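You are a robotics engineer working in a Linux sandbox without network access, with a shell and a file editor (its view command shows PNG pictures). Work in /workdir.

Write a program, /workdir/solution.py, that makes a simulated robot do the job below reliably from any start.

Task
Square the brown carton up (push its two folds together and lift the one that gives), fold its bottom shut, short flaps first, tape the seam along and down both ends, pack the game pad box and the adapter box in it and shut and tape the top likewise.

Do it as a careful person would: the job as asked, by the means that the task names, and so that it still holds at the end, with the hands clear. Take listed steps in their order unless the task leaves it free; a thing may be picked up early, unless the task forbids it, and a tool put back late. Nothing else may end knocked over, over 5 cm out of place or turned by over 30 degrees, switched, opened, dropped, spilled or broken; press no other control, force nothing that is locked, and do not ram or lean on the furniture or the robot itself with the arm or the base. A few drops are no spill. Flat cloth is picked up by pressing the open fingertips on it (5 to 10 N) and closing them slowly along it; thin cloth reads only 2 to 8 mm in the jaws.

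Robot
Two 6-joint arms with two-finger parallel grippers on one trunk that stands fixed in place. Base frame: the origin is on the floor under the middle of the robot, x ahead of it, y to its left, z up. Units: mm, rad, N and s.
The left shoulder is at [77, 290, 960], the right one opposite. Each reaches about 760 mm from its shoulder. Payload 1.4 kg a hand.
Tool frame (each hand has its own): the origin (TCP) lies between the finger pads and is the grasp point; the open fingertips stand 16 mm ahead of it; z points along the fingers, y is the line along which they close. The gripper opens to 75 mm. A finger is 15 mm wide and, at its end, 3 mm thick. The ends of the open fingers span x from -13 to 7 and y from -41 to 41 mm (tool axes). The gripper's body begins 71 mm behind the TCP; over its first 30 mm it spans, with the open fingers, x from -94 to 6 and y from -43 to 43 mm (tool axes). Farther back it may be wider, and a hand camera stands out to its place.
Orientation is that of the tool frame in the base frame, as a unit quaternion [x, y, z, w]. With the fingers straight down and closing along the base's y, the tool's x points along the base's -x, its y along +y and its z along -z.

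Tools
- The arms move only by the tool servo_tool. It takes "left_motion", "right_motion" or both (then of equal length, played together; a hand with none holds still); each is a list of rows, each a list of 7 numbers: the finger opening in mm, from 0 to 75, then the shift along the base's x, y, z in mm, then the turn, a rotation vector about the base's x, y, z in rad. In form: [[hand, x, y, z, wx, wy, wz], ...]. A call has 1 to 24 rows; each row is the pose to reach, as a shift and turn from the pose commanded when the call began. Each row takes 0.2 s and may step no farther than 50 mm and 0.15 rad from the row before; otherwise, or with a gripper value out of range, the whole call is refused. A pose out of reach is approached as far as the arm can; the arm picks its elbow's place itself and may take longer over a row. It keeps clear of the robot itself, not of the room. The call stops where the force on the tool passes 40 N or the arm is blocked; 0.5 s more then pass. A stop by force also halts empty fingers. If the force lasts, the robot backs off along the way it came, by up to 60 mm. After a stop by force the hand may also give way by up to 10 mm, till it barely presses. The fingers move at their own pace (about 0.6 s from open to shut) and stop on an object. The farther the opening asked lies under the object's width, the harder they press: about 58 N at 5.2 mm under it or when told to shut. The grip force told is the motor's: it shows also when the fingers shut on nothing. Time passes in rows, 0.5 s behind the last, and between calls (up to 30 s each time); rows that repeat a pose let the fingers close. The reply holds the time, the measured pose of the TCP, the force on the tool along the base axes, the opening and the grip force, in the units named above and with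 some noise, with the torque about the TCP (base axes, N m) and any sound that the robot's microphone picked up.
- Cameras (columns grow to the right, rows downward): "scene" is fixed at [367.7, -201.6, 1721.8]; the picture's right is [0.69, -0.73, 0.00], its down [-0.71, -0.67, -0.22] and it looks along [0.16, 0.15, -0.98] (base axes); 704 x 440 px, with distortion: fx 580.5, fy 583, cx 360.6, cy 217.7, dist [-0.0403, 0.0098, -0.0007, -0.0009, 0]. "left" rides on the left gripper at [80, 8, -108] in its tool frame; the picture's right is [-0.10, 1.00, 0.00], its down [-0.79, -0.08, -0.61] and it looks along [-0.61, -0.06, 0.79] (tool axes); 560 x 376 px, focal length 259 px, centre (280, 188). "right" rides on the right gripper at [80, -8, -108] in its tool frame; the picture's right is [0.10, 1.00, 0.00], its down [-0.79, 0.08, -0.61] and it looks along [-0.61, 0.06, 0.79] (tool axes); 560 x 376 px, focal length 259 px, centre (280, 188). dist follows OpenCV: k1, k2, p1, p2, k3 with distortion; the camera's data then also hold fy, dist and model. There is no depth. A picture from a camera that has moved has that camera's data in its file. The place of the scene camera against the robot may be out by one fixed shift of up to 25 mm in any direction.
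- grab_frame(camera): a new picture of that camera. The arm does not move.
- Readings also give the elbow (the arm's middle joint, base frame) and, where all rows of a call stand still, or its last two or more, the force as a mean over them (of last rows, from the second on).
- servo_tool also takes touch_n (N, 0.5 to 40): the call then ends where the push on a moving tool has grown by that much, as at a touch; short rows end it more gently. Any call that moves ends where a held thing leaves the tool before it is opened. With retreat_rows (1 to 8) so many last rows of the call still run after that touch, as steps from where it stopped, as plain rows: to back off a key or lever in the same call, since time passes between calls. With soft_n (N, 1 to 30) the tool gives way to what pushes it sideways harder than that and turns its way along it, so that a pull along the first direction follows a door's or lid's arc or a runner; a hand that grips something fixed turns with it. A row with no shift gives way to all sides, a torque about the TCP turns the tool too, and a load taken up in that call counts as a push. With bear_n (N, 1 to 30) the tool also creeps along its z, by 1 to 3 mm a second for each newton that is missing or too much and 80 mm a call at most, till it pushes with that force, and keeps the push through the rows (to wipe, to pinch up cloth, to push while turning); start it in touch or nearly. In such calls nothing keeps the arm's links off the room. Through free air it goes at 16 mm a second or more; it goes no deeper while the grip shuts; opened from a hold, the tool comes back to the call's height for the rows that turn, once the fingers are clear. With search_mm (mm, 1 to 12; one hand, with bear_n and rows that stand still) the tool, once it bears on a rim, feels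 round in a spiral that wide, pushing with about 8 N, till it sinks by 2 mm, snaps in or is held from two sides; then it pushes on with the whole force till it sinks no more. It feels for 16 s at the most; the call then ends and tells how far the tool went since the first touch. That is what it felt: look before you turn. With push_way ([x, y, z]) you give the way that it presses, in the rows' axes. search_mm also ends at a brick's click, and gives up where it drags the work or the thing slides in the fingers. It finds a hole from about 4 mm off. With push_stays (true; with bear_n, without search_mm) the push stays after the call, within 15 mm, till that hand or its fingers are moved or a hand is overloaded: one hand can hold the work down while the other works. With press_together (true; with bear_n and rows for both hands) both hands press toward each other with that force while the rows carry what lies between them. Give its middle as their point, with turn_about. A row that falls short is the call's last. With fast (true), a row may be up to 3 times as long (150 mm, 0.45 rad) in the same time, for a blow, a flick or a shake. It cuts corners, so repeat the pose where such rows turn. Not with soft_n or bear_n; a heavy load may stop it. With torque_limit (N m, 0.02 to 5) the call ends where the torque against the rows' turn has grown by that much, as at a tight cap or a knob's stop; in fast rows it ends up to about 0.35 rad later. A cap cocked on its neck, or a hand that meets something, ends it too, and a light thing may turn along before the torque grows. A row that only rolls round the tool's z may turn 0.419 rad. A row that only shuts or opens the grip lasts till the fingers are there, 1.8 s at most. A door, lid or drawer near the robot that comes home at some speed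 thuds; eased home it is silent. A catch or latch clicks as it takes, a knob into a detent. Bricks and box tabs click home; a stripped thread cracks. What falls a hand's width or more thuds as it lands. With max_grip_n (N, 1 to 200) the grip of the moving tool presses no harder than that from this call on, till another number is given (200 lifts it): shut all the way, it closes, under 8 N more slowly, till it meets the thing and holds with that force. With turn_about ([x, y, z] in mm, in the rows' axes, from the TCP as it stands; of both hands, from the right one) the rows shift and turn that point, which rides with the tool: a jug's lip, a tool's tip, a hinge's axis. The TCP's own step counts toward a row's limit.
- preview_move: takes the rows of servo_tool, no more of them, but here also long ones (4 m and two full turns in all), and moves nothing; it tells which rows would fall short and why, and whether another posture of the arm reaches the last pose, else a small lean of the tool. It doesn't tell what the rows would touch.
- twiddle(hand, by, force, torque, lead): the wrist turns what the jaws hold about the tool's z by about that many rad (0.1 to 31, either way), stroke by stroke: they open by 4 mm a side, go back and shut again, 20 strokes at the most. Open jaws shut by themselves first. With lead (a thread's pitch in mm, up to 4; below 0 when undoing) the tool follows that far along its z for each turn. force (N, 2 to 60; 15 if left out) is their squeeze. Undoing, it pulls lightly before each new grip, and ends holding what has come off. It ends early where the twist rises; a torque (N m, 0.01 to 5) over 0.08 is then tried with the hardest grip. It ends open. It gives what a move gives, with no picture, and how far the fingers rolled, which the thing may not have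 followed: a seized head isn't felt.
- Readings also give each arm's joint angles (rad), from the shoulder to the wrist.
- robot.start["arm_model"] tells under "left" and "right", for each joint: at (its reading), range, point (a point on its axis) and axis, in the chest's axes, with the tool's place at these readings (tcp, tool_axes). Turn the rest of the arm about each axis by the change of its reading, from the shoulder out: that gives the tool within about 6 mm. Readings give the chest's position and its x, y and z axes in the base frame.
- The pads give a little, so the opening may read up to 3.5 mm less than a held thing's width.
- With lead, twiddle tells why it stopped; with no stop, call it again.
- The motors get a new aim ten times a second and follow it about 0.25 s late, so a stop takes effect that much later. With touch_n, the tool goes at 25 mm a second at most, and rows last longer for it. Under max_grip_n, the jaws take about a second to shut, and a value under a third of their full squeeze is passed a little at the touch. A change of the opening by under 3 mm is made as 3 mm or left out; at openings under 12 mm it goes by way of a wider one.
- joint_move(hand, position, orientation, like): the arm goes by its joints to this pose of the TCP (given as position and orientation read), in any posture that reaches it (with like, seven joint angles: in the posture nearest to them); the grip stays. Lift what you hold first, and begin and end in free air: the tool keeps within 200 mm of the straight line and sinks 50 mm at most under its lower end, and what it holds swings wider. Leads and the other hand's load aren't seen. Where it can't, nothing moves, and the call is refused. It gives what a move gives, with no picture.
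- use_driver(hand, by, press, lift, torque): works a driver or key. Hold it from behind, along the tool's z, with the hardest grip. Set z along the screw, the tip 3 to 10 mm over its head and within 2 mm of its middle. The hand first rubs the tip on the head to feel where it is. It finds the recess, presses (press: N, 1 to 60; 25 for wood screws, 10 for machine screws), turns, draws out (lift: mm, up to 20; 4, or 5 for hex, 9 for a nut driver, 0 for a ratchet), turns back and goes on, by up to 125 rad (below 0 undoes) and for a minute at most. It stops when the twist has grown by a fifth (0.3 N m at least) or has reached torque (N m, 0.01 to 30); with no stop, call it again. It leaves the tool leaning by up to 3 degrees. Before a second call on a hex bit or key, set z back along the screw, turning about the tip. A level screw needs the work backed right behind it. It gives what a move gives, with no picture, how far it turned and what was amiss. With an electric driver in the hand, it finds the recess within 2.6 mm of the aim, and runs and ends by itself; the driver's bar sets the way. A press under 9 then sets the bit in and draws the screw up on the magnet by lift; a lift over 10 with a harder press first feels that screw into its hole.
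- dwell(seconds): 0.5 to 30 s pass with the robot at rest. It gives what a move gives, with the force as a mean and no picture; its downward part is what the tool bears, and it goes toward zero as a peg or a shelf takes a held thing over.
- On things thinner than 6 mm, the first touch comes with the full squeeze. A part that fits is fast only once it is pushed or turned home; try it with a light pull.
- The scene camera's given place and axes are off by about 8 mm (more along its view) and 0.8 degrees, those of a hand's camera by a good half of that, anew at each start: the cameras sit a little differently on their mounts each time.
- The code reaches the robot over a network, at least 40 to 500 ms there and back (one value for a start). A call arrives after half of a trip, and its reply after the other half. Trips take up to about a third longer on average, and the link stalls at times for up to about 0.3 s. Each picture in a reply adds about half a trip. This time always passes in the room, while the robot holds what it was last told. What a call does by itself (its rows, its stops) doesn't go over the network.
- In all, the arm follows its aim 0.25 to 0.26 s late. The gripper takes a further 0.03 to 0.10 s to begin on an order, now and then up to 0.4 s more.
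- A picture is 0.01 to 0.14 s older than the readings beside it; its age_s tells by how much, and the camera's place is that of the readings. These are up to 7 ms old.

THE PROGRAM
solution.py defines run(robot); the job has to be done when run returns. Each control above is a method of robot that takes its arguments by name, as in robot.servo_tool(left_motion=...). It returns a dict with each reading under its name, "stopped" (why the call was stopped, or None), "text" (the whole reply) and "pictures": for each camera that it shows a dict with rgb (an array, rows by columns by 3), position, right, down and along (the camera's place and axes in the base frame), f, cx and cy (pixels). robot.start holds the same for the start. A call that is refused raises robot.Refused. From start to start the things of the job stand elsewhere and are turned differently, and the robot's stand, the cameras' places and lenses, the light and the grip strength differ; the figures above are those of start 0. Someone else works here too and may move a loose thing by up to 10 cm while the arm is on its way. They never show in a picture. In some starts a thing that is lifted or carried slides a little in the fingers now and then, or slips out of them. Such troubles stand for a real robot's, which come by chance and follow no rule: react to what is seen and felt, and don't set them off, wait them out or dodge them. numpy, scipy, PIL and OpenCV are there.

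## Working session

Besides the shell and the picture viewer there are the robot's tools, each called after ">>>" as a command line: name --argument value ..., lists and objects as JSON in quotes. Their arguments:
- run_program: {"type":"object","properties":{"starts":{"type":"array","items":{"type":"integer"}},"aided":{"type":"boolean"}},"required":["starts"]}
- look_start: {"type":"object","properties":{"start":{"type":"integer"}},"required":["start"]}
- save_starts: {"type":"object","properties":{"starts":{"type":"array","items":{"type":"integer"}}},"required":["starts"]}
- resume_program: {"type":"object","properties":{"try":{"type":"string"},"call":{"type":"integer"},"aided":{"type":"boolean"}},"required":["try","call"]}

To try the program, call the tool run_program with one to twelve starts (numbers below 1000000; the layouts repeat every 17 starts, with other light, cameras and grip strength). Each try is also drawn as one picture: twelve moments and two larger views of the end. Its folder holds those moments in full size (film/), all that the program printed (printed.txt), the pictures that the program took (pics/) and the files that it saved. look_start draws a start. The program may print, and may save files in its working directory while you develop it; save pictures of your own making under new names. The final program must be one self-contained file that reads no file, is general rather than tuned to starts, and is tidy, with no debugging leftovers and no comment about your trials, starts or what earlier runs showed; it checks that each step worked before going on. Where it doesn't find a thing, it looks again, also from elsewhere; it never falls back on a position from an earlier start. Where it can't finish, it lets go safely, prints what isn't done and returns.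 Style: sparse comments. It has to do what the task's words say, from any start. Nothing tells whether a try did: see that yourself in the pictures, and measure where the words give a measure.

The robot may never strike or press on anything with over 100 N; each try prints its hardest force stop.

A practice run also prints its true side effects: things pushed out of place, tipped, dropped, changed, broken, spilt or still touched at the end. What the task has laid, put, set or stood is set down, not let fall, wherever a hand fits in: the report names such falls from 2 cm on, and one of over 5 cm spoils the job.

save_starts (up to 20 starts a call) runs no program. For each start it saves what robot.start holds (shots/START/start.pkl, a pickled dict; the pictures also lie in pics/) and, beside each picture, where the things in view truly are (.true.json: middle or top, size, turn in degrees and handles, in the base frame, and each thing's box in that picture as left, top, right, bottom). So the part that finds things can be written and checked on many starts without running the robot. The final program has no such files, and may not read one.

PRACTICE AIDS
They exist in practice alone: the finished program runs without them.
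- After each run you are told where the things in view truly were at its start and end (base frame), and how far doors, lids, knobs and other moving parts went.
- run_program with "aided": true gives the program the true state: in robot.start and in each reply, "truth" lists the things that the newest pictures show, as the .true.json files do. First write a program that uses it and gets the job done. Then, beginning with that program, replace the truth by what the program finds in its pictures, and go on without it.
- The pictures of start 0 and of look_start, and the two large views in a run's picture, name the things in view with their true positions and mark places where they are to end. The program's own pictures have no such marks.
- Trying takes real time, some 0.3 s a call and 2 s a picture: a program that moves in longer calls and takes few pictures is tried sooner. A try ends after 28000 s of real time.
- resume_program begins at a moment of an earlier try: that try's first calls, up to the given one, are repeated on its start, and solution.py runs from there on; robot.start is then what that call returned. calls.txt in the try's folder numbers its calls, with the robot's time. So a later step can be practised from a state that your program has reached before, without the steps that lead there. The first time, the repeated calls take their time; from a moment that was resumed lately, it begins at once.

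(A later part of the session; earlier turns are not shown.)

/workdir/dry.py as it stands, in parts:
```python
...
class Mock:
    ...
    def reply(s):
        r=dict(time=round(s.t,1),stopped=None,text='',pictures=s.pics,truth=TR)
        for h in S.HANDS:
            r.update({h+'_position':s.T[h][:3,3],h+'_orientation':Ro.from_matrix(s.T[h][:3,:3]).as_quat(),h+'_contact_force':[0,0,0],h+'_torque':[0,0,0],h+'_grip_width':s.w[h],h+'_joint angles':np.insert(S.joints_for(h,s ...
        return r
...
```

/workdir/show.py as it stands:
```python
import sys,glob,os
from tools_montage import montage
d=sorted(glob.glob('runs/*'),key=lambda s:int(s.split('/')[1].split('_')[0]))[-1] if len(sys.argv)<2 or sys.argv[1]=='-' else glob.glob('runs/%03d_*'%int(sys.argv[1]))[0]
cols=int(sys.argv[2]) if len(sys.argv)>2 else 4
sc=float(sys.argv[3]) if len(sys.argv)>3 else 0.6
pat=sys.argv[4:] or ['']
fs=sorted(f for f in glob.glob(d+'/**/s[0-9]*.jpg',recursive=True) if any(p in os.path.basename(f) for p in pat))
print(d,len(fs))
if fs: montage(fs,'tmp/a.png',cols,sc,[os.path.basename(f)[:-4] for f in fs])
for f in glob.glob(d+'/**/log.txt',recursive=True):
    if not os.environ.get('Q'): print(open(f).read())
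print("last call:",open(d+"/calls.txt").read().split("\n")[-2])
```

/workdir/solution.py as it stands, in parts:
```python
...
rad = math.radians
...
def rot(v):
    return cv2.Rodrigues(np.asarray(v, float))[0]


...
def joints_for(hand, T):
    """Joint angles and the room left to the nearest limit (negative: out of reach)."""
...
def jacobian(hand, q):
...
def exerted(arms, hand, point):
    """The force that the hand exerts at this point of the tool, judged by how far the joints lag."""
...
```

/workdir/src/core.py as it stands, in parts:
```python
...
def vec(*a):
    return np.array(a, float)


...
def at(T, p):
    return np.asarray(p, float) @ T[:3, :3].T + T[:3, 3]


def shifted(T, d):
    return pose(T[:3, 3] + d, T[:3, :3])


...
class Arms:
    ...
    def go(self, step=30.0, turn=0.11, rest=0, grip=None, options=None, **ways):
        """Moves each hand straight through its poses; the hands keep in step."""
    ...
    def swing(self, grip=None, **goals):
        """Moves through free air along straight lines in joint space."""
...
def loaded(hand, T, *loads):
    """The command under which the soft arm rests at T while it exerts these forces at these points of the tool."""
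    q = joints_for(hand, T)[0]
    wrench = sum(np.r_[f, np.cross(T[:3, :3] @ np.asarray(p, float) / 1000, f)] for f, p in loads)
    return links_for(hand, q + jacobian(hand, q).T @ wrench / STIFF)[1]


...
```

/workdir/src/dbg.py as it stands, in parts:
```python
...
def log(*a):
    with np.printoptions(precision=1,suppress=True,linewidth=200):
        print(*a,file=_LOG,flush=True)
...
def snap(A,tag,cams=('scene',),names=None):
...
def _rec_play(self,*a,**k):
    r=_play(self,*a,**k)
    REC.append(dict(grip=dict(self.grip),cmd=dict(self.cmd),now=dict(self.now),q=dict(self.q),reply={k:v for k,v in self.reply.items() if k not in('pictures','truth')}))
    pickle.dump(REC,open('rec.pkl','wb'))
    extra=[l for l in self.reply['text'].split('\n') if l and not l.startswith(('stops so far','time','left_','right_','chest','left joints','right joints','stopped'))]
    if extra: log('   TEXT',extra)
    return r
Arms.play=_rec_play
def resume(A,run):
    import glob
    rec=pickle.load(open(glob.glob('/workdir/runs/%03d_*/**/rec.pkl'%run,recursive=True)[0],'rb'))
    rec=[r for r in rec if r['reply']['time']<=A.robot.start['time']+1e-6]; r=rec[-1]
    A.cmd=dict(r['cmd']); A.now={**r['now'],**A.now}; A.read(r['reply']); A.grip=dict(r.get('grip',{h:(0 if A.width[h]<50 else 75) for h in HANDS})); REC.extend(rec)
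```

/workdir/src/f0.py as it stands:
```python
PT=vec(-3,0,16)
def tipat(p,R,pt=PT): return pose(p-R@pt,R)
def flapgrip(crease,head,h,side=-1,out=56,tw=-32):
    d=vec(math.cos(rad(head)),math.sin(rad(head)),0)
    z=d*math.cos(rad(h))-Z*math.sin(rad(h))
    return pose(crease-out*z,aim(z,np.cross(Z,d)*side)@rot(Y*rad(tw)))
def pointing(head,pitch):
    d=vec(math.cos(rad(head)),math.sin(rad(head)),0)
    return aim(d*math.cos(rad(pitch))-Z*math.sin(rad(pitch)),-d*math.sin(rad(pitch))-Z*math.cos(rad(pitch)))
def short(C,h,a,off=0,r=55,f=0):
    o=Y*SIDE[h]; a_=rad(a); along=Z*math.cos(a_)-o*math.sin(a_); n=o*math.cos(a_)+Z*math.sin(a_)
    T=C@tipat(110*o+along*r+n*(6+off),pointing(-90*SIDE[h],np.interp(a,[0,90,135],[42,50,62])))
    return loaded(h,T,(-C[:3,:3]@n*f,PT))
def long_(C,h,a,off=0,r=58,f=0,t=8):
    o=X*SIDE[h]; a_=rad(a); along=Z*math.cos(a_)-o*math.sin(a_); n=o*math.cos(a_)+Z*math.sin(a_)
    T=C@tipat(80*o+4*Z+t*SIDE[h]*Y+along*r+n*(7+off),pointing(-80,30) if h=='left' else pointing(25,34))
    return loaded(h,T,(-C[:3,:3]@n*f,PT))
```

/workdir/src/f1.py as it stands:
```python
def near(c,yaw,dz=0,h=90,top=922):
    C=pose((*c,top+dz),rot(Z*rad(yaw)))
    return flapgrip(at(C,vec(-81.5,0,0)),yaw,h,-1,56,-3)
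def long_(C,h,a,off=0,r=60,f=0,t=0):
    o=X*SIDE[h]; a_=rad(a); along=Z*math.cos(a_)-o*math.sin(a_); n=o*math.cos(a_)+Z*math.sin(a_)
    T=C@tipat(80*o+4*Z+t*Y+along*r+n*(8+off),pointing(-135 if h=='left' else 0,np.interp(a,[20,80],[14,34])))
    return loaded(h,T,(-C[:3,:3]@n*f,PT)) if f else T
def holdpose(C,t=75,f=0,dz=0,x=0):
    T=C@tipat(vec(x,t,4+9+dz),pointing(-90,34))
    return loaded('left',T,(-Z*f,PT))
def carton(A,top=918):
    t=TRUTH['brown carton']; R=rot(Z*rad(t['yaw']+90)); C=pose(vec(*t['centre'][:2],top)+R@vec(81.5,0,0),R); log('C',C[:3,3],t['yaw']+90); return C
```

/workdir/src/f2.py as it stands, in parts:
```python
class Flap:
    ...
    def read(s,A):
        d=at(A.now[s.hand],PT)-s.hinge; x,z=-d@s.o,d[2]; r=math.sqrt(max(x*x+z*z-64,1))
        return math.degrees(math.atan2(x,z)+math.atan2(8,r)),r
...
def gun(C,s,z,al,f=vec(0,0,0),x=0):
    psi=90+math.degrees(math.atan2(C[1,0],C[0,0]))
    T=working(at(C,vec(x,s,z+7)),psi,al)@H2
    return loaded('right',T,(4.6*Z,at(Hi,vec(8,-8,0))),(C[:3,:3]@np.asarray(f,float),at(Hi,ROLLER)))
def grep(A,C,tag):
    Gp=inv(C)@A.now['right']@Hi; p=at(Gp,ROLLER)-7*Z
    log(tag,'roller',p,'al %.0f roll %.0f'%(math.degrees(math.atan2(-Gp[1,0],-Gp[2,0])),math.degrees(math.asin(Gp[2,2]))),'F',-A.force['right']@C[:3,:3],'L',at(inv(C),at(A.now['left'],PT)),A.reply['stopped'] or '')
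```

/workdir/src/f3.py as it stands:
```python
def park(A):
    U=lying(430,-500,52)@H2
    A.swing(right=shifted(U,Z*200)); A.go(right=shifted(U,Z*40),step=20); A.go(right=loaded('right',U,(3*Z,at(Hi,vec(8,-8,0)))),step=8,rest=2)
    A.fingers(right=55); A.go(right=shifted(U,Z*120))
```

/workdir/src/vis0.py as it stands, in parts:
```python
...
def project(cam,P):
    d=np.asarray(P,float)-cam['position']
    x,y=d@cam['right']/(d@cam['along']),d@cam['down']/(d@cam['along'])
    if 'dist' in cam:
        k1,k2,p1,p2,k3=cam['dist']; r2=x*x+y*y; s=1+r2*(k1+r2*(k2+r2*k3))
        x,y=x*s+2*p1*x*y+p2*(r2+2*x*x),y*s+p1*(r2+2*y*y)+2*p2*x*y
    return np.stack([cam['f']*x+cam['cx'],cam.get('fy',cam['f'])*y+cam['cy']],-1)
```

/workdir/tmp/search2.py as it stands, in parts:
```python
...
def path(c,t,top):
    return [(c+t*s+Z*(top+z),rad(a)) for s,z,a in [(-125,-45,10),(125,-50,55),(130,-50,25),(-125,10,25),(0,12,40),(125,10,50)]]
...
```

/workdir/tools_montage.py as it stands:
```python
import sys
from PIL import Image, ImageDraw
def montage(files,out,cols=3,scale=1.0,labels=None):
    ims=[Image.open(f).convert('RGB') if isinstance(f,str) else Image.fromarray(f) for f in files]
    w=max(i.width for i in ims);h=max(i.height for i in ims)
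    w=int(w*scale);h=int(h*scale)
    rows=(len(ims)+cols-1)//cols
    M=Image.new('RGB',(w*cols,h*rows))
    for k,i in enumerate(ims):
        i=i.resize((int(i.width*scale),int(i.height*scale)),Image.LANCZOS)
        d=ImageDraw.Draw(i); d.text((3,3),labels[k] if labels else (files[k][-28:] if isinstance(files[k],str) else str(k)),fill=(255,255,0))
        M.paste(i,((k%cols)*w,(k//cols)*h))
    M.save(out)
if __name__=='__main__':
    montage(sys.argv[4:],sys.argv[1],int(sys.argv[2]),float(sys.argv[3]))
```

View /workdir/tmp/a.png

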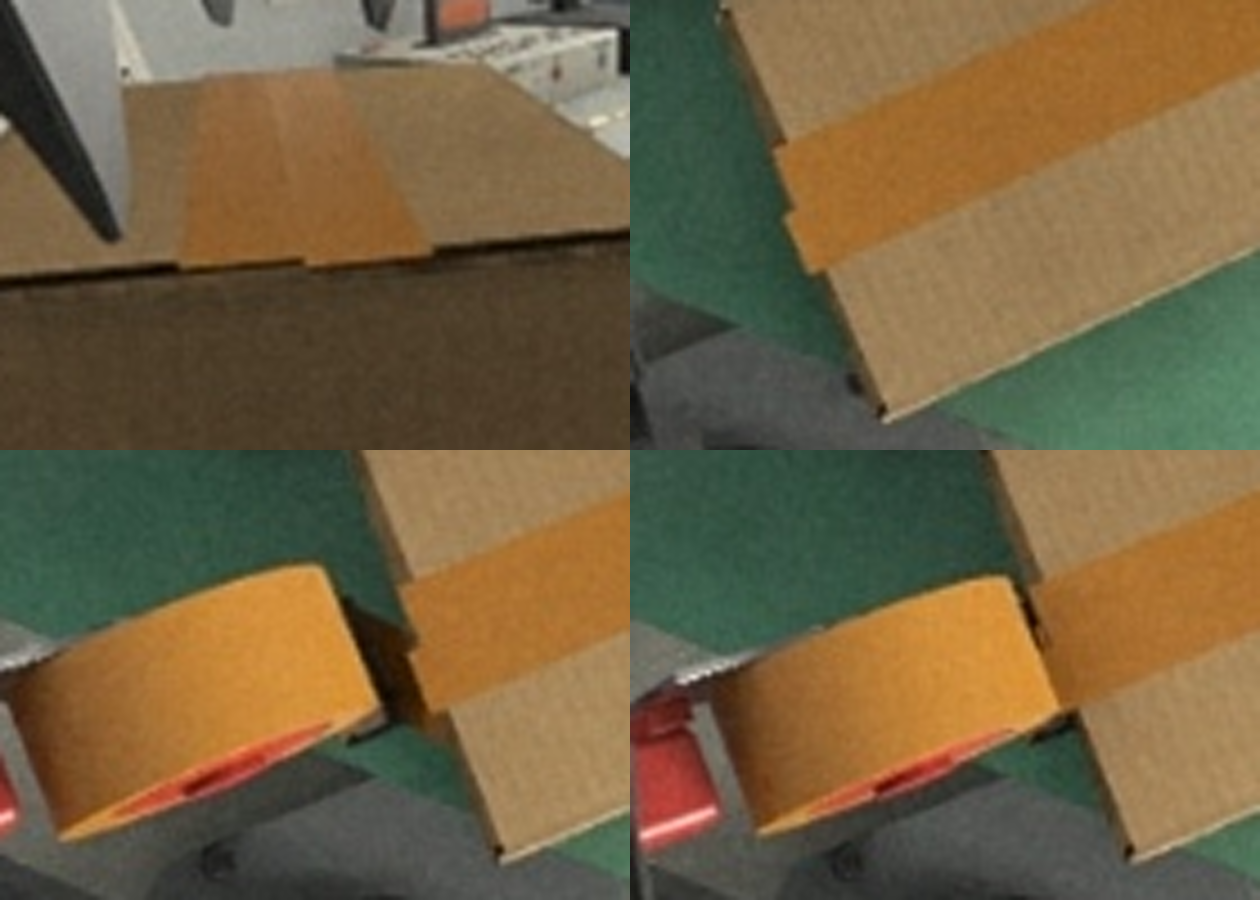

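```bash
cd /workdir
sed -n '175,184p' runs/038_start15/calls.txt | tr '\n' ';'
cat > src/e16.py <<'E'
def run(robot):
    A=Arms(robot); resume(A,38); snap(A,'s'); C=carton(A)
    g=lambda s,z,al,f:gun(C,s,z,al,f,x=-3)
    A.go(right=g(121,-12,48,(0,-7,-1)),step=5); grep(A,C,'w12')
    A.go(right=g(121,-32,48,(0,-7,-1)),step=5); grep(A,C,'w32')
    A.go(right=g(121,-32,62,(0,-7,-1)),step=5); grep(A,C,'al62')
    A.go(right=g(121,-55,62,(0,-7,-1)),step=5); grep(A,C,'w55'); snap(A,'w55')
    for al in (50,44,38,32,26,20):
        A.go(right=g(121,-55,al,(0,-5,-1)),turn=0.04); grep(A,C,'al%d'%al)
        if 'snap' in A.reply['text']: break
    A.go(right=g(165,-45,25,(0,0,0)),step=6); grep(A,C,'away')
    A.go(right=g(165,60,25,(0,0,0)),step=10)
    A.go(right=gun(C,60,110,20)); A.go(right=gun(C,-190,110,20))
    A.go(left=shifted(A.cmd['left'],vec(0,40,110)))
    A.swing(left=tipat(at(C,vec(0,165,30)),pointing(-45,50)),grip={'left':75}); snap(A,'ends',('left',))
E
./mk.sh src/core.py src/dbg.py src/gun0.py src/f0.py src/f1.py src/f2.py src/e16.py; python3 dry.py 38 181
```

```text
175 291.2 s grab_frame;176 292.8 s servo_tool;177 294.2 s servo_tool;178 297.0 s servo_tool;179 297.0 s grab_frame;180 297.1 s grab_frame;181 298.9 s servo_tool;182 300.5 s servo_tool;183 302.1 s servo_tool;184 302.1 s grab_frame;call 11 CLEAR ((50, 'fore', 'fing'), 16) 17
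call 12 CLEAR ((47, 'fore', 'fing'), 1) 11
dry run done: 16 calls, t=328
```

>>> resume_program --try "038_start15" --call 181 --aided true

```text
start 15: the program ran to its end; ended at 325 s after 16 calls; force stops 0; side effects: tape gun is still touched; picture: runs/040_start15/film.png
truly, at the start (base frame, mm): brown carton middle [440.0, -85.0, 742.0], turned -90.0 degrees; game pad box middle [450.0, 125.0, 760.0], turned -90.0 degrees; brown carton inside top [395.0, -85.0, 823.0], turned -90.0 degrees; adapter box middle [450.0, 220.0, 765.0], turned -90.0 degrees; red tape gun middle [460.0, -494.0, 769.0], turned 0.0 degrees; brown carton right bottom flap middle [353.0, -275.0, 745.0], turned to -0.0 degrees (shut 90.0, open 0.0); brown carton back bottom flap middle [349.0, -245.0, 751.0], turned to 0.0 degrees (shut 90.0, open 0.0); brown carton left bottom flap middle [353.0, -55.0, 748.0], turned to 0.0 degrees (shut 90.0, open 0.0); brown carton left wall middle [440.0, -55.0, 748.0], turned to 2.0 degrees (shut 90.0, open 0.0); brown carton front bottom flap middle [349.0, -85.0, 742.0], turned to 0.0 degrees (shut 90.0, open 0.0); brown carton back wall middle [440.0, -245.0, 751.0], turned to 178.0 degrees (shut 90.0, open 0.0); brown carton left top flap middle [527.0, -55.0, 748.0], turned to 0.0 degrees (shut 90.0, open 0.0); brown carton front top flap middle [531.0, -85.0, 742.0], turned to 0.0 degrees (shut 90.0, open 0.0); brown carton back top flap middle [531.0, -245.0, 751.0], turned to 0.0 degrees (shut 90.0, open 0.0)
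truly, at the end (base frame, mm): brown carton middle [354.0, -187.0, 871.0], turned -36.0 degrees; game pad box middle [450.0, 125.0, 760.0], turned -90.0 degrees; brown carton inside top [402.0, -121.0, 916.0], turned -36.0 degrees; adapter box middle [450.0, 220.0, 765.0], turned -90.0 degrees; red tape gun middle [515.0, -223.0, 1186.0], turned -41.0 degrees; brown carton left wall middle [315.0, -56.0, 871.0], turned to 87.8 degrees (shut 90.0, open 0.0); brown carton left bottom flap middle [346.0, -82.0, 918.0], turned to 90.3 degrees (shut 90.0, open 0.0); brown carton left top flap middle [315.0, -57.0, 784.0], turned to 1.1 degrees (shut 90.0, open 0.0); brown carton back bottom flap middle [431.0, -91.0, 922.0], turned to 90.3 degrees (shut 90.0, open 0.0); brown carton front bottom flap middle [378.0, -154.0, 922.0], turned to 90.3 degrees (shut 90.0, open 0.0); brown carton back wall middle [455.0, -58.0, 871.0], turned to 92.2 degrees (shut 90.0, open 0.0); brown carton back top flap middle [455.0, -59.0, 780.0], turned to 0.7 degrees (shut 90.0, open 0.0); brown carton right bottom flap middle [463.0, -164.0, 917.0], turned to 92.0 degrees (shut 90.0, open 0.0); brown carton front top flap middle [354.0, -186.0, 780.0], turned to 1.1 degrees (shut 90.0, open 0.0); brown carton right wall middle [495.0, -189.0, 871.0], turned to 87.8 degrees (shut 90.0, open 0.0)
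truly, parts that move: brown carton right bottom flap turns from 90 (shut) to 0 (open) degrees: -0 at the start, -0 to 92 on the way, 92 at the end; brown carton back bottom flap turns from 90 (shut) to 0 (open) degrees: 0 at the start, 0 to 90.3 on the way, 90.3 at the end; brown carton left bottom flap turns from 90 (shut) to 0 (open) degrees: 0 at the start, 0 to 90.7 on the way, 90.3 at the end; brown carton left wall turns from 90 (shut) to 0 (open) degrees: 2 at the start, 2 to 87.8 on the way, 87.8 at the end; brown carton front bottom flap turns from 90 (shut) to 0 (open) degrees: 0 at the start, 0 to 90.3 on the way, 90.3 at the end; brown carton back wall turns from 90 (shut) to 0 (open) degrees: 178 at the start, 92.2 to 178 on the way, 92.2 at the end; brown carton left top flap turns from 90 (shut) to 0 (open) degrees: 0 at the start, 0 to 1.1 on the way, 1.1 at the end; brown carton front top flap turns from 90 (shut) to 0 (open) degrees: 0 at the start, 0 to 1.1 on the way, 1.1 at the end
```

```bash
cd /workdir && python3 show.py - 2 0.8 w55 ends
```

```text
runs/040_start15 2
   s bB=90.3 fB=90.3 lB=90.7 lW=87.8 rB=92 rW=87.8 ncarton[327, -150, 871] y-45.0 t90
C [384.6 -92.4 918. ] 45.0
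w12 roller [-23.   86.8  -3.6] al 54 roll 3 F [-1.2 -4.7  4.3] L [ 61.1 -23.2   0.7] 
   TEXT ['heard: rip']
w32 roller [-21.8  87.4 -20. ] al 54 roll 2 F [ 1.1 -4.9  2.5] L [ 61.1 -23.3   0.7] 
al62 roller [-23.3  90.  -20.1] al 67 roll 2 F [3.  1.2 2.8] L [ 61.1 -23.3   0.7] 
w55 roller [-21.5  90.4 -39.3] al 68 roll 2 F [ 0.1 -2.8  2.9] L [ 61.1 -23.3   0.7] 
   w55 bB=90.3 fB=90.3 lB=90.5 lW=87.8 rB=92 rW=87.8 ncarton[354, -187, 871] y-36.0 t90
al50 roller [-21.8  89.  -46.9] al 56 roll 2 F [-1.4 -6.4  4.7] L [ 61.  -23.4   0.7] 
al44 roller [-21.5  88.3 -48.8] al 50 roll 2 F [-2.9 -5.3  1.9] L [ 61.1 -23.4   0.7] 
   TEXT ['heard: snap']
al38 roller [-20.2  87.4 -50.2] al 44 roll 2 F [3.1 0.3 4.9] L [ 61.1 -23.4   0.7] 
away roller [ -1.4 168.1 -45.3] al 25 roll -0 F [2.8 1.9 7. ] L [ 60.9 -23.4   0.7] 
   ends bB=90.3 fB=90.3 lB=90.3 lW=87.8 rB=92 rW=87.8 ncarton[354, -187, 871] y-36.0 t90

last call: 197 324.6 s grab_frame
```

View /workdir/tmp/a.png

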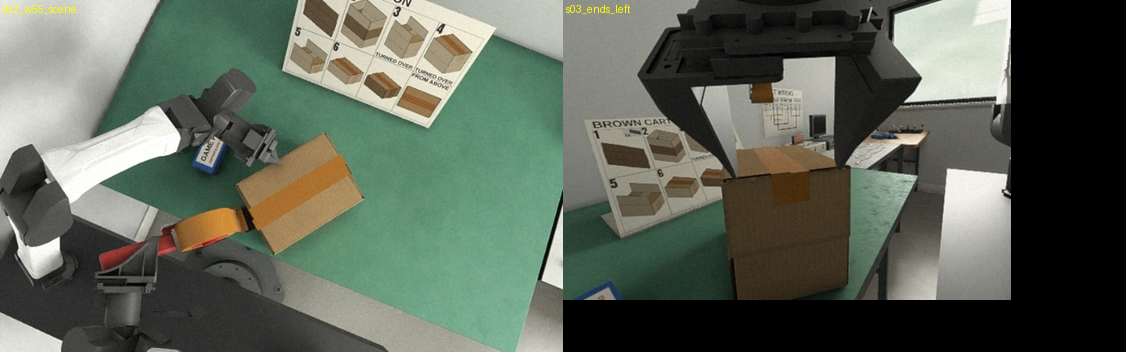

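```bash
cd /workdir && cat > tmp/forces.py <<'E'
import sys,pickle,glob,numpy as np,os,types
sys.path[:0]=['/workdir']; os.chdir('/workdir/tmp/dry')
import solution as S
np.set_printoptions(precision=1,suppress=True)
run,t0,t1=int(sys.argv[1]),float(sys.argv[2]),float(sys.argv[3]); R=S.rot(S.Z*S.rad(45))
for r in pickle.load(open(glob.glob('/workdir/runs/%03d_*/rec.pkl'%run)[0],'rb')):
    t=r['reply']['time']
    if t0<=t<=t1:
        A=types.SimpleNamespace(now=r['now'],cmd=r['cmd'])
        A.now=dict(A.now); 
        q=S.joints_for('right',A.now['right'])[0]; J=S.jacobian('right',q)
        tau=(S.joints_for('right',A.cmd['right'])[0]-q)*S.STIFF
        def lever(p): arm=A.now['right'][:3,:3]@p/1000; return J[:3]+np.cross(J[3:].T,arm).T
        tau=tau-lever(S.at(S.Hi,S.vec(8,-8,0))).T@(4.6*S.Z); w=S.vec(1,1,1,4,4,4)
        f=np.linalg.lstsq(lever(S.at(S.Hi,S.ROLLER)).T*w[:,None],tau*w,rcond=None)[0]
        print(t,'L',S.exerted(A,'left',S.PT)@R,'R',f@R,[l for l in r['reply']['text'].split('\n') if 'heard' in l])
E
python3 tmp/forces.py 38 250 306; echo; python3 tmp/forces.py 40 298 315
```

```text
252.1 L [ -1.7   0.7 -14.1] R [-0.3  0.   0.2] []
255.6 L [ -1.6   0.2 -14.6] R [ 0.2  5.8 -0.5] ['heard: rip']
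258.2 L [ -1.6  -1.3 -16.2] R [-0.1  5.4  0.9] ['heard: rip']
260.2 L [ -1.4  -1.3 -16.1] R [-0.8  4.5  0.1] ['heard: rip']
266.7 L [ -1.4   0.2 -14.4] R [-0.5  0.4 -8. ] []
268.2 L [ -1.4   0.3 -14.3] R [-1.4  0.5 -8. ] ['heard: rip']
273.2 L [-0.   0.4  0.5] R [-1.5  0.5 -8. ] []
276.3 L [-0.1  0.  -0.1] R [-1.4  0.5 -8. ] []
279.0 L [-0.  -0.2 -0.3] R [ 0.7  0.2 -9.7] ['heard: rip, rip']
281.1 L [-0.  -0.2 -0.3] R [ 0.1  0.8 -9.1] ['heard: rip']
282.2 L [ 0.1 -0.3 -0.6] R [ 0.3  0.6 -9.3] []
284.4 L [-0.1 -0.3  0.1] R [ 0.3  0.6 -9.3] []
288.8 L [ -0.5   0.3 -10.5] R [ 0.3  0.6 -9.4] []
291.1 L [ -0.5   0.3 -10.5] R [-0.5  0.7 -7.7] ['heard: rip, rip']
292.8 L [ -0.5   0.4 -10.5] R [ 0.5  0.1 -6.5] ['heard: rip']
294.2 L [ -0.5   0.3 -10.5] R [-0.1 -0.1 -0.3] []
297.0 L [ -0.4   0.4 -10.5] R [ 0.4 -0.6 -0.8] []
298.9 L [ -0.4   0.4 -10.5] R [ 0.7 -2.7 -0.7] []
300.5 L [ -0.4   0.4 -10.5] R [ 1.1 -4.2 -1.7] []
302.1 L [ -0.4   0.4 -10.5] R [ 0.5 -4.  -1.5] []
303.6 L [ -0.4   0.4 -10.5] R [-0.2 -3.  -0.6] ['heard: snap']
306.0 L [ -0.4   0.4 -10.5] R [-1.   0.2  0.4] []

298.9 L [ -0.4   0.4 -10.5] R [ 0.7 -2.7 -0.7] []
300.8 L [ -0.4   0.4 -10.5] R [ 1.2 -4.5 -0.1] []
302.4 L [ -0.4   0.4 -10.5] R [ 1.4 -5.2 -1.2] ['heard: rip']
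305.2 L [ -0.4   0.5 -10.5] R [ 0.6 -3.3  0.4] []
306.7 L [ -0.4   0.5 -10.5] R [-0.1 -3.8 -0.8] []
308.8 L [ -0.4   0.5 -10.5] R [ 0.8 -2.4 -0.4] []
310.2 L [ -0.4   0.5 -10.5] R [ 0.8 -2.7 -0.6] []
311.4 L [ -0.4   0.5 -10.5] R [-0.1 -2.3 -0.7] ['heard: snap']
313.9 L [ -0.3   0.5 -10.5] R [-0.4 -0.   0.3] []
```

```bash
cd /workdir
cat > src/e16.py <<'E'
def run(robot):
    A=Arms(robot); resume(A,37); snap(A,'s'); C=carton(A)
    g=lambda s,z,al,f:gun(C,s,z,al,f,x=-3)
    A.go(right=g(112,12,50,(0,0,-6)),step=5); grep(A,C,'t112')
    A.go(right=g(122,10,58,(0,0,-2)),step=5); grep(A,C,'t122')
    A.go(right=[g(133,3,62,(0,0,-1)),g(131,-14,65,(0,0,-1))],step=4); grep(A,C,'edge')
    A.go(right=g(123,-16,65,(0,-3.5,-1)),step=5); grep(A,C,'w16')
    A.go(right=g(123,-40,65,(0,-3.5,-1)),step=5); grep(A,C,'w40')
    A.go(right=g(123,-62,65,(0,-3.5,-1)),step=5); grep(A,C,'w62')
    for al in (52,46,40,34,28,20):
        A.go(right=g(123,-62,al,(0,-3,-1)),turn=0.04); grep(A,C,'al%d'%al)
        if 'snap' in A.reply['text']: break
    A.go(right=g(165,-45,25,(0,0,0)),step=6); grep(A,C,'away')
    A.go(right=g(165,60,25,(0,0,0)),step=10)
    A.go(right=gun(C,60,110,20)); A.go(right=gun(C,-190,110,20)); park(A)
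    A.go(left=shifted(A.cmd['left'],vec(0,40,110)))
    A.swing(left=tipat(at(C,vec(0,165,30)),pointing(-45,50)),grip={'left':75}); snap(A,'ends',('left','scene'))
E
./mk.sh src/core.py src/dbg.py src/gun0.py src/f0.py src/f1.py src/f2.py src/f3.py src/e16.py; python3 dry.py 37 174
```

```text
call 1 CLEAR ((52, 'fore', 'fing'), 10) 11
call 2 CLEAR ((52, 'fore', 'fing'), 0) 5
call 3 CLEAR ((51, 'upper', 'fing'), 5) 13
call 13 CLEAR ((50, 'fore', 'fing'), 13) 14
call 14 CLEAR ((47, 'fore', 'fing'), 1) 11
call 18 right margin 0.05 row 6/6 [ 408. -557.  963.] [-0.86  0.72  1.01  1.48  1.23  1.36] ['park:358', 'run:374']
dry run done: 24 calls, t=337
```

>>> resume_program --try "037_start15" --call 174 --aided true

```text
start 15: the program ran to its end; ended at 330 s after 24 calls; force stops 0; side effects: none; picture: runs/041_start15/film.png
truly, at the start (base frame, mm): brown carton middle [440.0, -85.0, 742.0], turned -90.0 degrees; game pad box middle [450.0, 125.0, 760.0], turned -90.0 degrees; brown carton inside top [395.0, -85.0, 823.0], turned -90.0 degrees; adapter box middle [450.0, 220.0, 765.0], turned -90.0 degrees; red tape gun middle [460.0, -494.0, 769.0], turned 0.0 degrees; brown carton right bottom flap middle [353.0, -275.0, 745.0], turned to -0.0 degrees (shut 90.0, open 0.0); brown carton back bottom flap middle [349.0, -245.0, 751.0], turned to 0.0 degrees (shut 90.0, open 0.0); brown carton left bottom flap middle [353.0, -55.0, 748.0], turned to 0.0 degrees (shut 90.0, open 0.0); brown carton left wall middle [440.0, -55.0, 748.0], turned to 2.0 degrees (shut 90.0, open 0.0); brown carton front bottom flap middle [349.0, -85.0, 742.0], turned to 0.0 degrees (shut 90.0, open 0.0); brown carton back wall middle [440.0, -245.0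, 751.0], turned to 178.0 degrees (shut 90.0, open 0.0); brown carton left top flap middle [527.0, -55.0, 748.0], turned to 0.0 degrees (shut 90.0, open 0.0); brown carton front top flap middle [531.0, -85.0, 742.0], turned to 0.0 degrees (shut 90.0, open 0.0); brown carton back top flap middle [531.0, -245.0, 751.0], turned to 0.0 degrees (shut 90.0, open 0.0)
truly, at the end (base frame, mm): brown carton middle [330.0, -153.0, 871.0], turned -44.0 degrees; game pad box middle [450.0, 125.0, 760.0], turned -90.0 degrees; brown carton inside top [387.0, -94.0, 916.0], turned -44.0 degrees; adapter box middle [450.0, 220.0, 765.0], turned -90.0 degrees; brown carton left wall middle [308.0, -18.0, 871.0], turned to 87.8 degrees (shut 90.0, open 0.0); brown carton left bottom flap middle [336.0, -48.0, 918.0], turned to 90.4 degrees (shut 90.0, open 0.0); red tape gun middle [436.0, -495.0, 769.0], turned 50.0 degrees; brown carton front bottom flap middle [358.0, -124.0, 922.0], turned to 90.3 degrees (shut 90.0, open 0.0); brown carton left top flap middle [309.0, -19.0, 784.0], turned to 1.1 degrees (shut 90.0, open 0.0); brown carton back bottom flap middle [419.0, -68.0, 922.0], turned to 90.3 degrees (shut 90.0, open 0.0); brown carton back wall middle [447.0, -39.0, 871.0], turned to 92.2 degrees (shut 90.0, open 0.0); brown carton right bottom flap middle [441.0, -144.0, 917.0], turned to 92.0 degrees (shut 90.0, open 0.0); brown carton front top flap middle [331.0, -152.0, 780.0], turned to 1.7 degrees (shut 90.0, open 0.0); brown carton back top flap middle [447.0, -40.0, 780.0], turned to 1.4 degrees (shut 90.0, open 0.0); brown carton right wall middle [469.0, -174.0, 871.0], turned to 87.8 degrees (shut 90.0, open 0.0); red phono plug middle [510.0, -839.0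, 746.0], turned -180.0 degrees
truly, parts that move: brown carton right bottom flap turns from 90 (shut) to 0 (open) degrees: -0 at the start, -0 to 92 on the way, 92 at the end; brown carton back bottom flap turns from 90 (shut) to 0 (open) degrees: 0 at the start, 0 to 90.3 on the way, 90.3 at the end; brown carton left bottom flap turns from 90 (shut) to 0 (open) degrees: 0 at the start, 0 to 90.7 on the way, 90.4 at the end; brown carton left wall turns from 90 (shut) to 0 (open) degrees: 2 at the start, 2 to 87.8 on the way, 87.8 at the end; brown carton front bottom flap turns from 90 (shut) to 0 (open) degrees: 0 at the start, 0 to 90.3 on the way, 90.3 at the end; brown carton back wall turns from 90 (shut) to 0 (open) degrees: 178 at the start, 92.2 to 178 on the way, 92.2 at the end; brown carton left top flap turns from 90 (shut) to 0 (open) degrees: 0 at the start, 0 to 1.1 on the way, 1.1 at the end; brown carton front top flap turns from 90 (shut) to 0 (open) degrees: 0 at the start, 0 to 1.7 on the way, 1.7 at the end
```

```bash
cd /workdir && python3 show.py - 2 0.8 ends
```

```text
runs/041_start15 2
   s bB=90.3 fB=90.3 lB=90.7 lW=87.8 rB=92 rW=87.8 ncarton[326, -150, 871] y-45.0 t90
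C [383.6 -92.4 918. ] 45.0
   TEXT ['heard: rip']
t112 roller [ -7.3 105.8  13.8] al 51 roll 0 F [ 0.4  1.1 -1.7] L [ 62.  -23.9   0.7] 
t122 roller [  0.9 132.5  -0.3] al 55 roll -0 F [-0.5 -0.8  1.9] L [ 62.  -23.9   0.7] 
   TEXT ["right hand out of reach, approached as far as the arm can: row 4 (row 4: the arm would meet the robot's body; short by 6.0 mm and 0.017 rad)"]
edge roller [  0.7 134.8  -0.4] al 58 roll -1 F [0.4 0.7 3. ] L [ 62.  -23.9   0.7] 
   TEXT ["right hand out of reach, approached as far as the arm can: row 1 (row 1: the arm would meet the robot's body; short by 4.0 mm and 0.035 rad)"]
w16 roller [  0.7 134.8  -0.4] al 58 roll -1 F [-0.1 -0.4  3.3] L [ 61.9 -24.    0.7] 
   TEXT ["right hand out of reach, approached as far as the arm can: row 2 (row 2: the arm would meet the robot's body; short by 4.0 mm and 0.017 rad)"]
w40 roller [ -1.3 129.1  -1.8] al 59 roll -1 F [0.8 2.9 3.9] L [ 61.9 -24.    0.7] 
   TEXT ["right hand out of reach, approached as far as the arm can: row 1 (row 1: the arm would meet the robot's body; short by 5.0 mm and 0.017 rad)"]
w62 roller [ -1.3 129.2  -1.8] al 59 roll -1 F [-0.4  0.1  2.6] L [ 61.9 -24.    0.7] 
al52 roller [ -3.3 116.4 -43.6] al 53 roll -1 F [-1.3 -7.7  3.8] L [ 61.8 -23.9   0.6] 
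al46 roller [ -2.5 115.3 -46.9] al 47 roll -1 F [-0.4 -4.7  5.4] L [ 61.8 -23.9   0.7] 
   TEXT ['heard: snap']
al40 roller [ -2.9 115.4 -47. ] al 41 roll -1 F [-2.7 -3.1  5.6] L [ 61.7 -23.9   0.6] 
away roller [ -2.3 158.3 -28.6] al 26 roll -1 F [0.8 1.4 6.1] L [ 61.8 -24.    0.7] 
   TEXT ['right hand out of reach, approached as far as the arm can: row 3 (row 3: joint 4 at its end (1 is at the shoulder); short by 8.0 mm and 0.052 rad)']
   ends bB=90.3 fB=90.3 fT=1.7 lB=90.4 lW=87.8 rB=92 rW=87.8 ncarton[330, -153, 871] y-44.0 t90

last call: 198 330.0 s grab_frame
```

View /workdir/tmp/a.png

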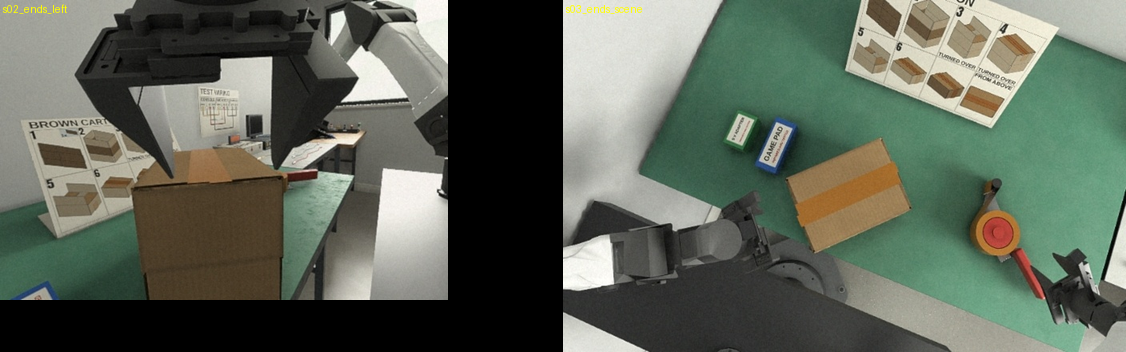

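```bash
cd /workdir && cat src/vis0.py; ls runs/040_start15/pics | tail -4; ls runs/039_start15/pics | tail -8; cat runs/040_start15/pics/*left.json | tail -1 | cut -c1-400
```

```text
import numpy as np, cv2
def project(cam,P):
    d=np.asarray(P,float)-cam['position']
    x,y=d@cam['right']/(d@cam['along']),d@cam['down']/(d@cam['along'])
    if 'dist' in cam:
        k1,k2,p1,p2,k3=cam['dist']; r2=x*x+y*y; s=1+r2*(k1+r2*(k2+r2*k3))
        x,y=x*s+2*p1*x*y+p2*(r2+2*x*x),y*s+p1*(r2+2*y*y)+2*p2*x*y
    return np.stack([cam['f']*x+cam['cx'],cam.get('fy',cam['f'])*y+cam['cy']],-1)
235_scene.json
235_scene.png
246_left.json
246_left.png
240_scene.json
240_scene.png
253_left.json
253_left.png
254_right.json
254_right.png
255_scene.json
255_scene.png
{"position": [175.5, 130.4, 988.9], "right": [0.7577, 0.6496, 0.0638], "down": [0.0928, -0.2039, 0.9746], "along": [0.6461, -0.7325, -0.2147], "f": 258.7, "cx": 280.0, "cy": 188.0, "age_s": 0.022}
```

```bash
cd /workdir && cat > tmp/rect.py <<'E'
import sys,json,numpy as np,cv2
sys.path.insert(0,'/workdir/src'); from vis0 import project
def load(p):
    c={k:(np.array(v) if isinstance(v,list) else v) for k,v in json.load(open(p+'.json')).items()}; c['bgr']=cv2.imread(p+'.png'); return c
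def rect(c,o,u,v,ur,vr,s=3,grid=10):
    U,V=np.meshgrid(np.arange(ur[0],ur[1],1/s),np.arange(vr[0],vr[1],1/s))
    px=project(c,np.array(o)+U[...,None]*u+V[...,None]*v).astype(np.float32)
    im=cv2.remap(c['bgr'],px[...,0],px[...,1],cv2.INTER_CUBIC)
    for g in range(0,vr[1],grid): cv2.putText(im,str(g),(2,int((g-vr[0])*s)+4),0,0.4,(255,255,255)); cv2.line(im,(28,int((g-vr[0])*s)),(45,int((g-vr[0])*s)),(255,255,255))
    return im
E
python3 - <<'E'
import sys; sys.path.insert(0,'/workdir/tmp')
from rect import *
def wall(p,cen,yaw,sgn):
    a=np.radians(yaw+90); x=np.array([np.cos(a),np.sin(a),0]); y=np.array([-x[1],x[0],0])
    return rect(load(p),np.array([*cen,925])+sgn*1.5*y,x,np.array([0,0,-1.]),(-100,100),(-15,120))
cv2.imwrite('/workdir/tmp/a.png',np.hstack([wall('/workdir/runs/040_start15/pics/246_left',(315,-56),-36,1),wall('/workdir/runs/039_start15/pics/254_right',(469,-175),-43,-1)]))
E
```

```text
(no output)
```

View /workdir/tmp/a.png

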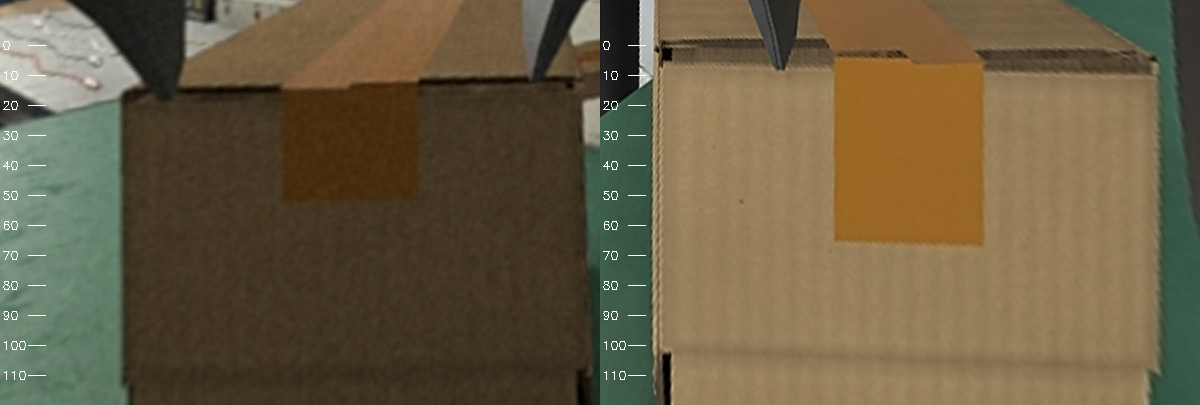

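```bash
cd /workdir && python3 - <<'E'
s=open('src/dbg.py').read()
s=s.replace("""    extra=[l for l in self.reply['text'].split('\\n') if l and not l.startswith(('stops so far','time','left_','right_','chest','left joints','right joints','stopped'))]
    if extra: log('   TEXT',extra)
""","")
s+='''_read=Arms.read
def _log_read(self,reply):
    extra=[l.replace('approached as far as the arm can','')[:170] for l in reply.get('text','').split('\\n') if l and not l.startswith(('stops so far','time','left_','right_','chest','left joints','right joints','stopped: None','truth'))]
    if extra and hasattr(self,'cmd') and reply.get('time')!=self.robot.start['time']: log('   TEXT',extra)
    return _read(self,reply)
Arms.read=_log_read
'''
open('src/dbg.py','w').write(s)
E
cat > src/e16.py <<'E'
def run(robot):
    A=Arms(robot); resume(A,38); snap(A,'s'); C=carton(A)
    g=lambda s,z,al,f:gun(C,s,z,al,f,x=-3)
    for z in (-8,-3,-15,-30,-45,-62):
        A.go(right=g(121,z,49,(0,-4,-1)),step=5); grep(A,C,'w%d'%z)
    for al in (44,40,34,28,20):
        A.go(right=g(121,-62,al,(0,-3.5,-1)),turn=0.04); grep(A,C,'al%d'%al)
        if 'snap' in A.reply['text']: break
    A.go(right=g(165,-45,25,(0,0,0)),step=6); grep(A,C,'away')
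    A.go(right=g(165,60,25,(0,0,0)),step=10)
    A.go(right=gun(C,60,110,20)); A.go(right=gun(C,-190,110,20))
    A.go(left=shifted(A.cmd['left'],vec(0,40,110)))
    A.swing(left=tipat(at(C,vec(0,165,30)),pointing(-45,50)),grip={'left':75}); snap(A,'ends',('left','scene'))
E
./mk.sh src/core.py src/dbg.py src/gun0.py src/f0.py src/f1.py src/f2.py src/f3.py src/e16.py; python3 dry.py 38 181
```

```text
call 12 CLEAR ((50, 'fore', 'fing'), 14) 15
call 13 CLEAR ((47, 'fore', 'fing'), 1) 11
dry run done: 17 calls, t=325
```

>>> resume_program --try "038_start15" --call 181 --aided true

```text
start 15: the program ran to its end; ended at 322 s after 17 calls; force stops 0; side effects: tape gun is still touched; picture: runs/042_start15/film.png
truly, at the start (base frame, mm): brown carton middle [440.0, -85.0, 742.0], turned -90.0 degrees; game pad box middle [450.0, 125.0, 760.0], turned -90.0 degrees; brown carton inside top [395.0, -85.0, 823.0], turned -90.0 degrees; adapter box middle [450.0, 220.0, 765.0], turned -90.0 degrees; red tape gun middle [460.0, -494.0, 769.0], turned 0.0 degrees; brown carton right bottom flap middle [353.0, -275.0, 745.0], turned to -0.0 degrees (shut 90.0, open 0.0); brown carton back bottom flap middle [349.0, -245.0, 751.0], turned to 0.0 degrees (shut 90.0, open 0.0); brown carton left bottom flap middle [353.0, -55.0, 748.0], turned to 0.0 degrees (shut 90.0, open 0.0); brown carton left wall middle [440.0, -55.0, 748.0], turned to 2.0 degrees (shut 90.0, open 0.0); brown carton front bottom flap middle [349.0, -85.0, 742.0], turned to 0.0 degrees (shut 90.0, open 0.0); brown carton back wall middle [440.0, -245.0, 751.0], turned to 178.0 degrees (shut 90.0, open 0.0); brown carton left top flap middle [527.0, -55.0, 748.0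], turned to 0.0 degrees (shut 90.0, open 0.0); brown carton front top flap middle [531.0, -85.0, 742.0], turned to 0.0 degrees (shut 90.0, open 0.0); brown carton back top flap middle [531.0, -245.0, 751.0], turned to 0.0 degrees (shut 90.0, open 0.0)
truly, at the end (base frame, mm): brown carton middle [328.0, -154.0, 871.0], turned -44.0 degrees; game pad box middle [450.0, 125.0, 760.0], turned -90.0 degrees; brown carton inside top [385.0, -95.0, 916.0], turned -44.0 degrees; adapter box middle [450.0, 220.0, 765.0], turned -90.0 degrees; red tape gun middle [515.0, -222.0, 1185.0], turned -41.0 degrees; brown carton left wall middle [306.0, -20.0, 871.0], turned to 87.9 degrees (shut 90.0, open 0.0); brown carton left bottom flap middle [335.0, -49.0, 918.0], turned to 90.3 degrees (shut 90.0, open 0.0); brown carton front bottom flap middle [356.0, -125.0, 922.0], turned to 90.3 degrees (shut 90.0, open 0.0); brown carton left top flap middle [307.0, -20.0, 784.0], turned to 1.1 degrees (shut 90.0, open 0.0); brown carton back bottom flap middle [418.0, -69.0, 922.0], turned to 90.3 degrees (shut 90.0, open 0.0); brown carton back wall middle [446.0, -40.0, 871.0], turned to 92.1 degrees (shut 90.0, open 0.0); brown carton right bottom flap middle [439.0, -145.0, 917.0], turned to 92.0 degrees (shut 90.0, open 0.0); brown carton front top flap middle [329.0, -153.0, 780.0], turned to 1.7 degrees (shut 90.0, open 0.0); brown carton back top flap middle [445.0, -40.0, 780.0], turned to 0.6 degrees (shut 90.0, open 0.0); brown carton right wall middle [468.0, -174.0, 871.0], turned to 87.9 degrees (shut 90.0, open 0.0)
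truly, parts that move: brown carton right bottom flap turns from 90 (shut) to 0 (open) degrees: -0 at the start, -0 to 92 on the way, 92 at the end; brown carton back bottom flap turns from 90 (shut) to 0 (open) degrees: 0 at the start, 0 to 90.3 on the way, 90.3 at the end; brown carton left bottom flap turns from 90 (shut) to 0 (open) degrees: 0 at the start, 0 to 90.7 on the way, 90.3 at the end; brown carton left wall turns from 90 (shut) to 0 (open) degrees: 2 at the start, 2 to 87.9 on the way, 87.9 at the end; brown carton front bottom flap turns from 90 (shut) to 0 (open) degrees: 0 at the start, 0 to 90.3 on the way, 90.3 at the end; brown carton back wall turns from 90 (shut) to 0 (open) degrees: 178 at the start, 92.1 to 178 on the way, 92.1 at the end; brown carton left top flap turns from 90 (shut) to 0 (open) degrees: 0 at the start, 0 to 1.1 on the way, 1.1 at the end; brown carton front top flap turns from 90 (shut) to 0 (open) degrees: 0 at the start, 0 to 1.7 on the way, 1.7 at the end
```

```bash
cd /workdir && python3 show.py - 2 0.7 ends_left; python3 tmp/forces.py 42 298 315
```

```text
runs/042_start15 1
   s bB=90.3 fB=90.3 lB=90.7 lW=87.8 rB=92 rW=87.8 ncarton[327, -150, 871] y-45.0 t90
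C [384.6 -92.4 918. ] 45.0
w-8 roller [ -8.4 116.1 -11.6] al 50 roll 1 F [-0.1 -3.9  4.8] L [ 61.1 -23.2   0.7] 
w-3 roller [ -7.6 116.   -8. ] al 50 roll 0 F [-0.8 -5.2  3.5] L [ 61.1 -23.2   0.7] 
w-15 roller [ -7.2 116.3 -15.1] al 49 roll 0 F [ 1.  -3.7  3.3] L [ 61.1 -23.2   0.7] 
w-30 roller [ -5.5 116.7 -27.9] al 49 roll -0 F [-0.3 -2.1  3. ] L [ 61.1 -23.2   0.7] 
w-45 roller [ -5.6 117.  -43.2] al 49 roll -0 F [-0.6 -3.6  2.5] L [ 61.1 -23.2   0.6] 
w-62 roller [ -5.4 117.2 -59.7] al 49 roll -0 F [-0.5 -4.3  3.8] L [ 61.1 -23.3   0.6] 
al44 roller [ -5.9 116.9 -62.3] al 45 roll 0 F [-4.7 -6.2  3.9] L [ 61.1 -23.3   0.7] 
   TEXT ['heard: snap']
al40 roller [ -5.4 116.5 -61.3] al 41 roll 0 F [-0.8 -5.7  3.9] L [ 61.1 -23.3   0.6] 
away roller [  0.6 168.2 -43.1] al 25 roll -1 F [-1.1 -0.4  4.1] L [ 61.  -23.3   0.7] 
   ends bB=90.3 fB=90.3 fT=1.7 lB=90.3 lW=87.9 rB=92 rW=87.9 ncarton[328, -154, 871] y-44.0 t90

last call: 198 321.8 s grab_frame
298.9 L [ -0.4   0.4 -10.5] R [ 0.7 -2.7 -0.7] []
300.0 L [ -0.4   0.4 -10.5] R [ 0.9 -3.8 -0.2] []
301.0 L [ -0.4   0.4 -10.5] R [ 0.2 -3.2  0.3] []
302.2 L [ -0.4   0.4 -10.5] R [ 1.1 -4.2 -0.9] []
303.5 L [ -0.4   0.4 -10.5] R [ 0.6 -4.1 -1.4] []
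304.9 L [ -0.4   0.4 -10.5] R [ 0.7 -4.2 -1.4] []
306.3 L [ -0.4   0.4 -10.5] R [ 0.7 -4.3 -1.6] []
307.4 L [ -0.4   0.4 -10.5] R [ 0.5 -3.4 -1. ] []
308.4 L [ -0.4   0.4 -10.5] R [ 0.1 -3.2 -1.3] ['heard: snap']
311.0 L [ -0.4   0.4 -10.5] R [-0.7  0.1  0. ] []
313.8 L [ -0.4   0.4 -10.5] R [-0.4 -0.1 -0.5] []
```

View /workdir/tmp/a.png

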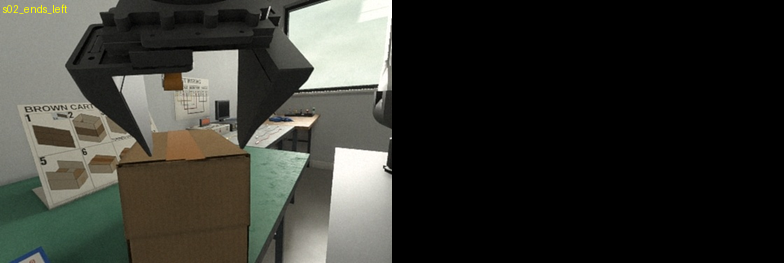

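```bash
cd /workdir && cat > src/e16.py <<'E'
def pin(C,f=0,dz=0,x=58,t=-25,pitch=30):
    return loaded('left',C@tipat(vec(x,t,4+9+dz),pointing(-143,pitch)),(-Z*f,PT))
def run(robot):
    A=Arms(robot); resume(A,38); snap(A,'s'); C=carton(A)
    g=lambda s,z,al,f:gun(C,s,z,al,f,x=-3)
    A.go(left=pin(C,dz=-10,f=19),step=8); grep(A,C,'pin')
    done=False
    for al,f in ((49,5),(58,4),(49,6.5),(58,6.5)):
        for z in (-10,-38):
            A.go(right=g(119,z,al,(0,-f,-1 if z<-20 else 0)),step=5); grep(A,C,'al%d f%.1f w%d'%(al,f,z)); done|='rip' in A.reply['text']
        if done: break
    A.go(right=g(119,-65,al,(0,-f,-1)),step=5); grep(A,C,'w65')
    for al in (44,38,32,20):
        A.go(right=g(121,-65,al,(0,-3.5,-1)),turn=0.04); grep(A,C,'al%d'%al)
        if 'snap' in A.reply['text']: break
    A.go(right=g(165,-45,25,(0,0,0)),step=6); grep(A,C,'away')
    A.go(right=g(165,60,25,(0,0,0)),step=10)
    A.go(right=gun(C,60,110,20)); A.go(right=gun(C,-190,110,20))
    A.go(left=pin(C),step=10); A.go(left=shifted(A.cmd['left'],vec(0,40,90)))
    A.swing(left=tipat(at(C,vec(0,165,30)),pointing(-45,50)),grip={'left':75}); snap(A,'ends',('left','scene'))
E
./mk.sh src/core.py src/dbg.py src/gun0.py src/f0.py src/f1.py src/f2.py src/f3.py src/e16.py; python3 dry.py 38 181
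```

```text
call 15 CLEAR ((44, 'fore', 'fing'), 14) 15
call 16 CLEAR ((44, 'fore', 'fing'), 0) 11
dry run done: 21 calls, t=342
```

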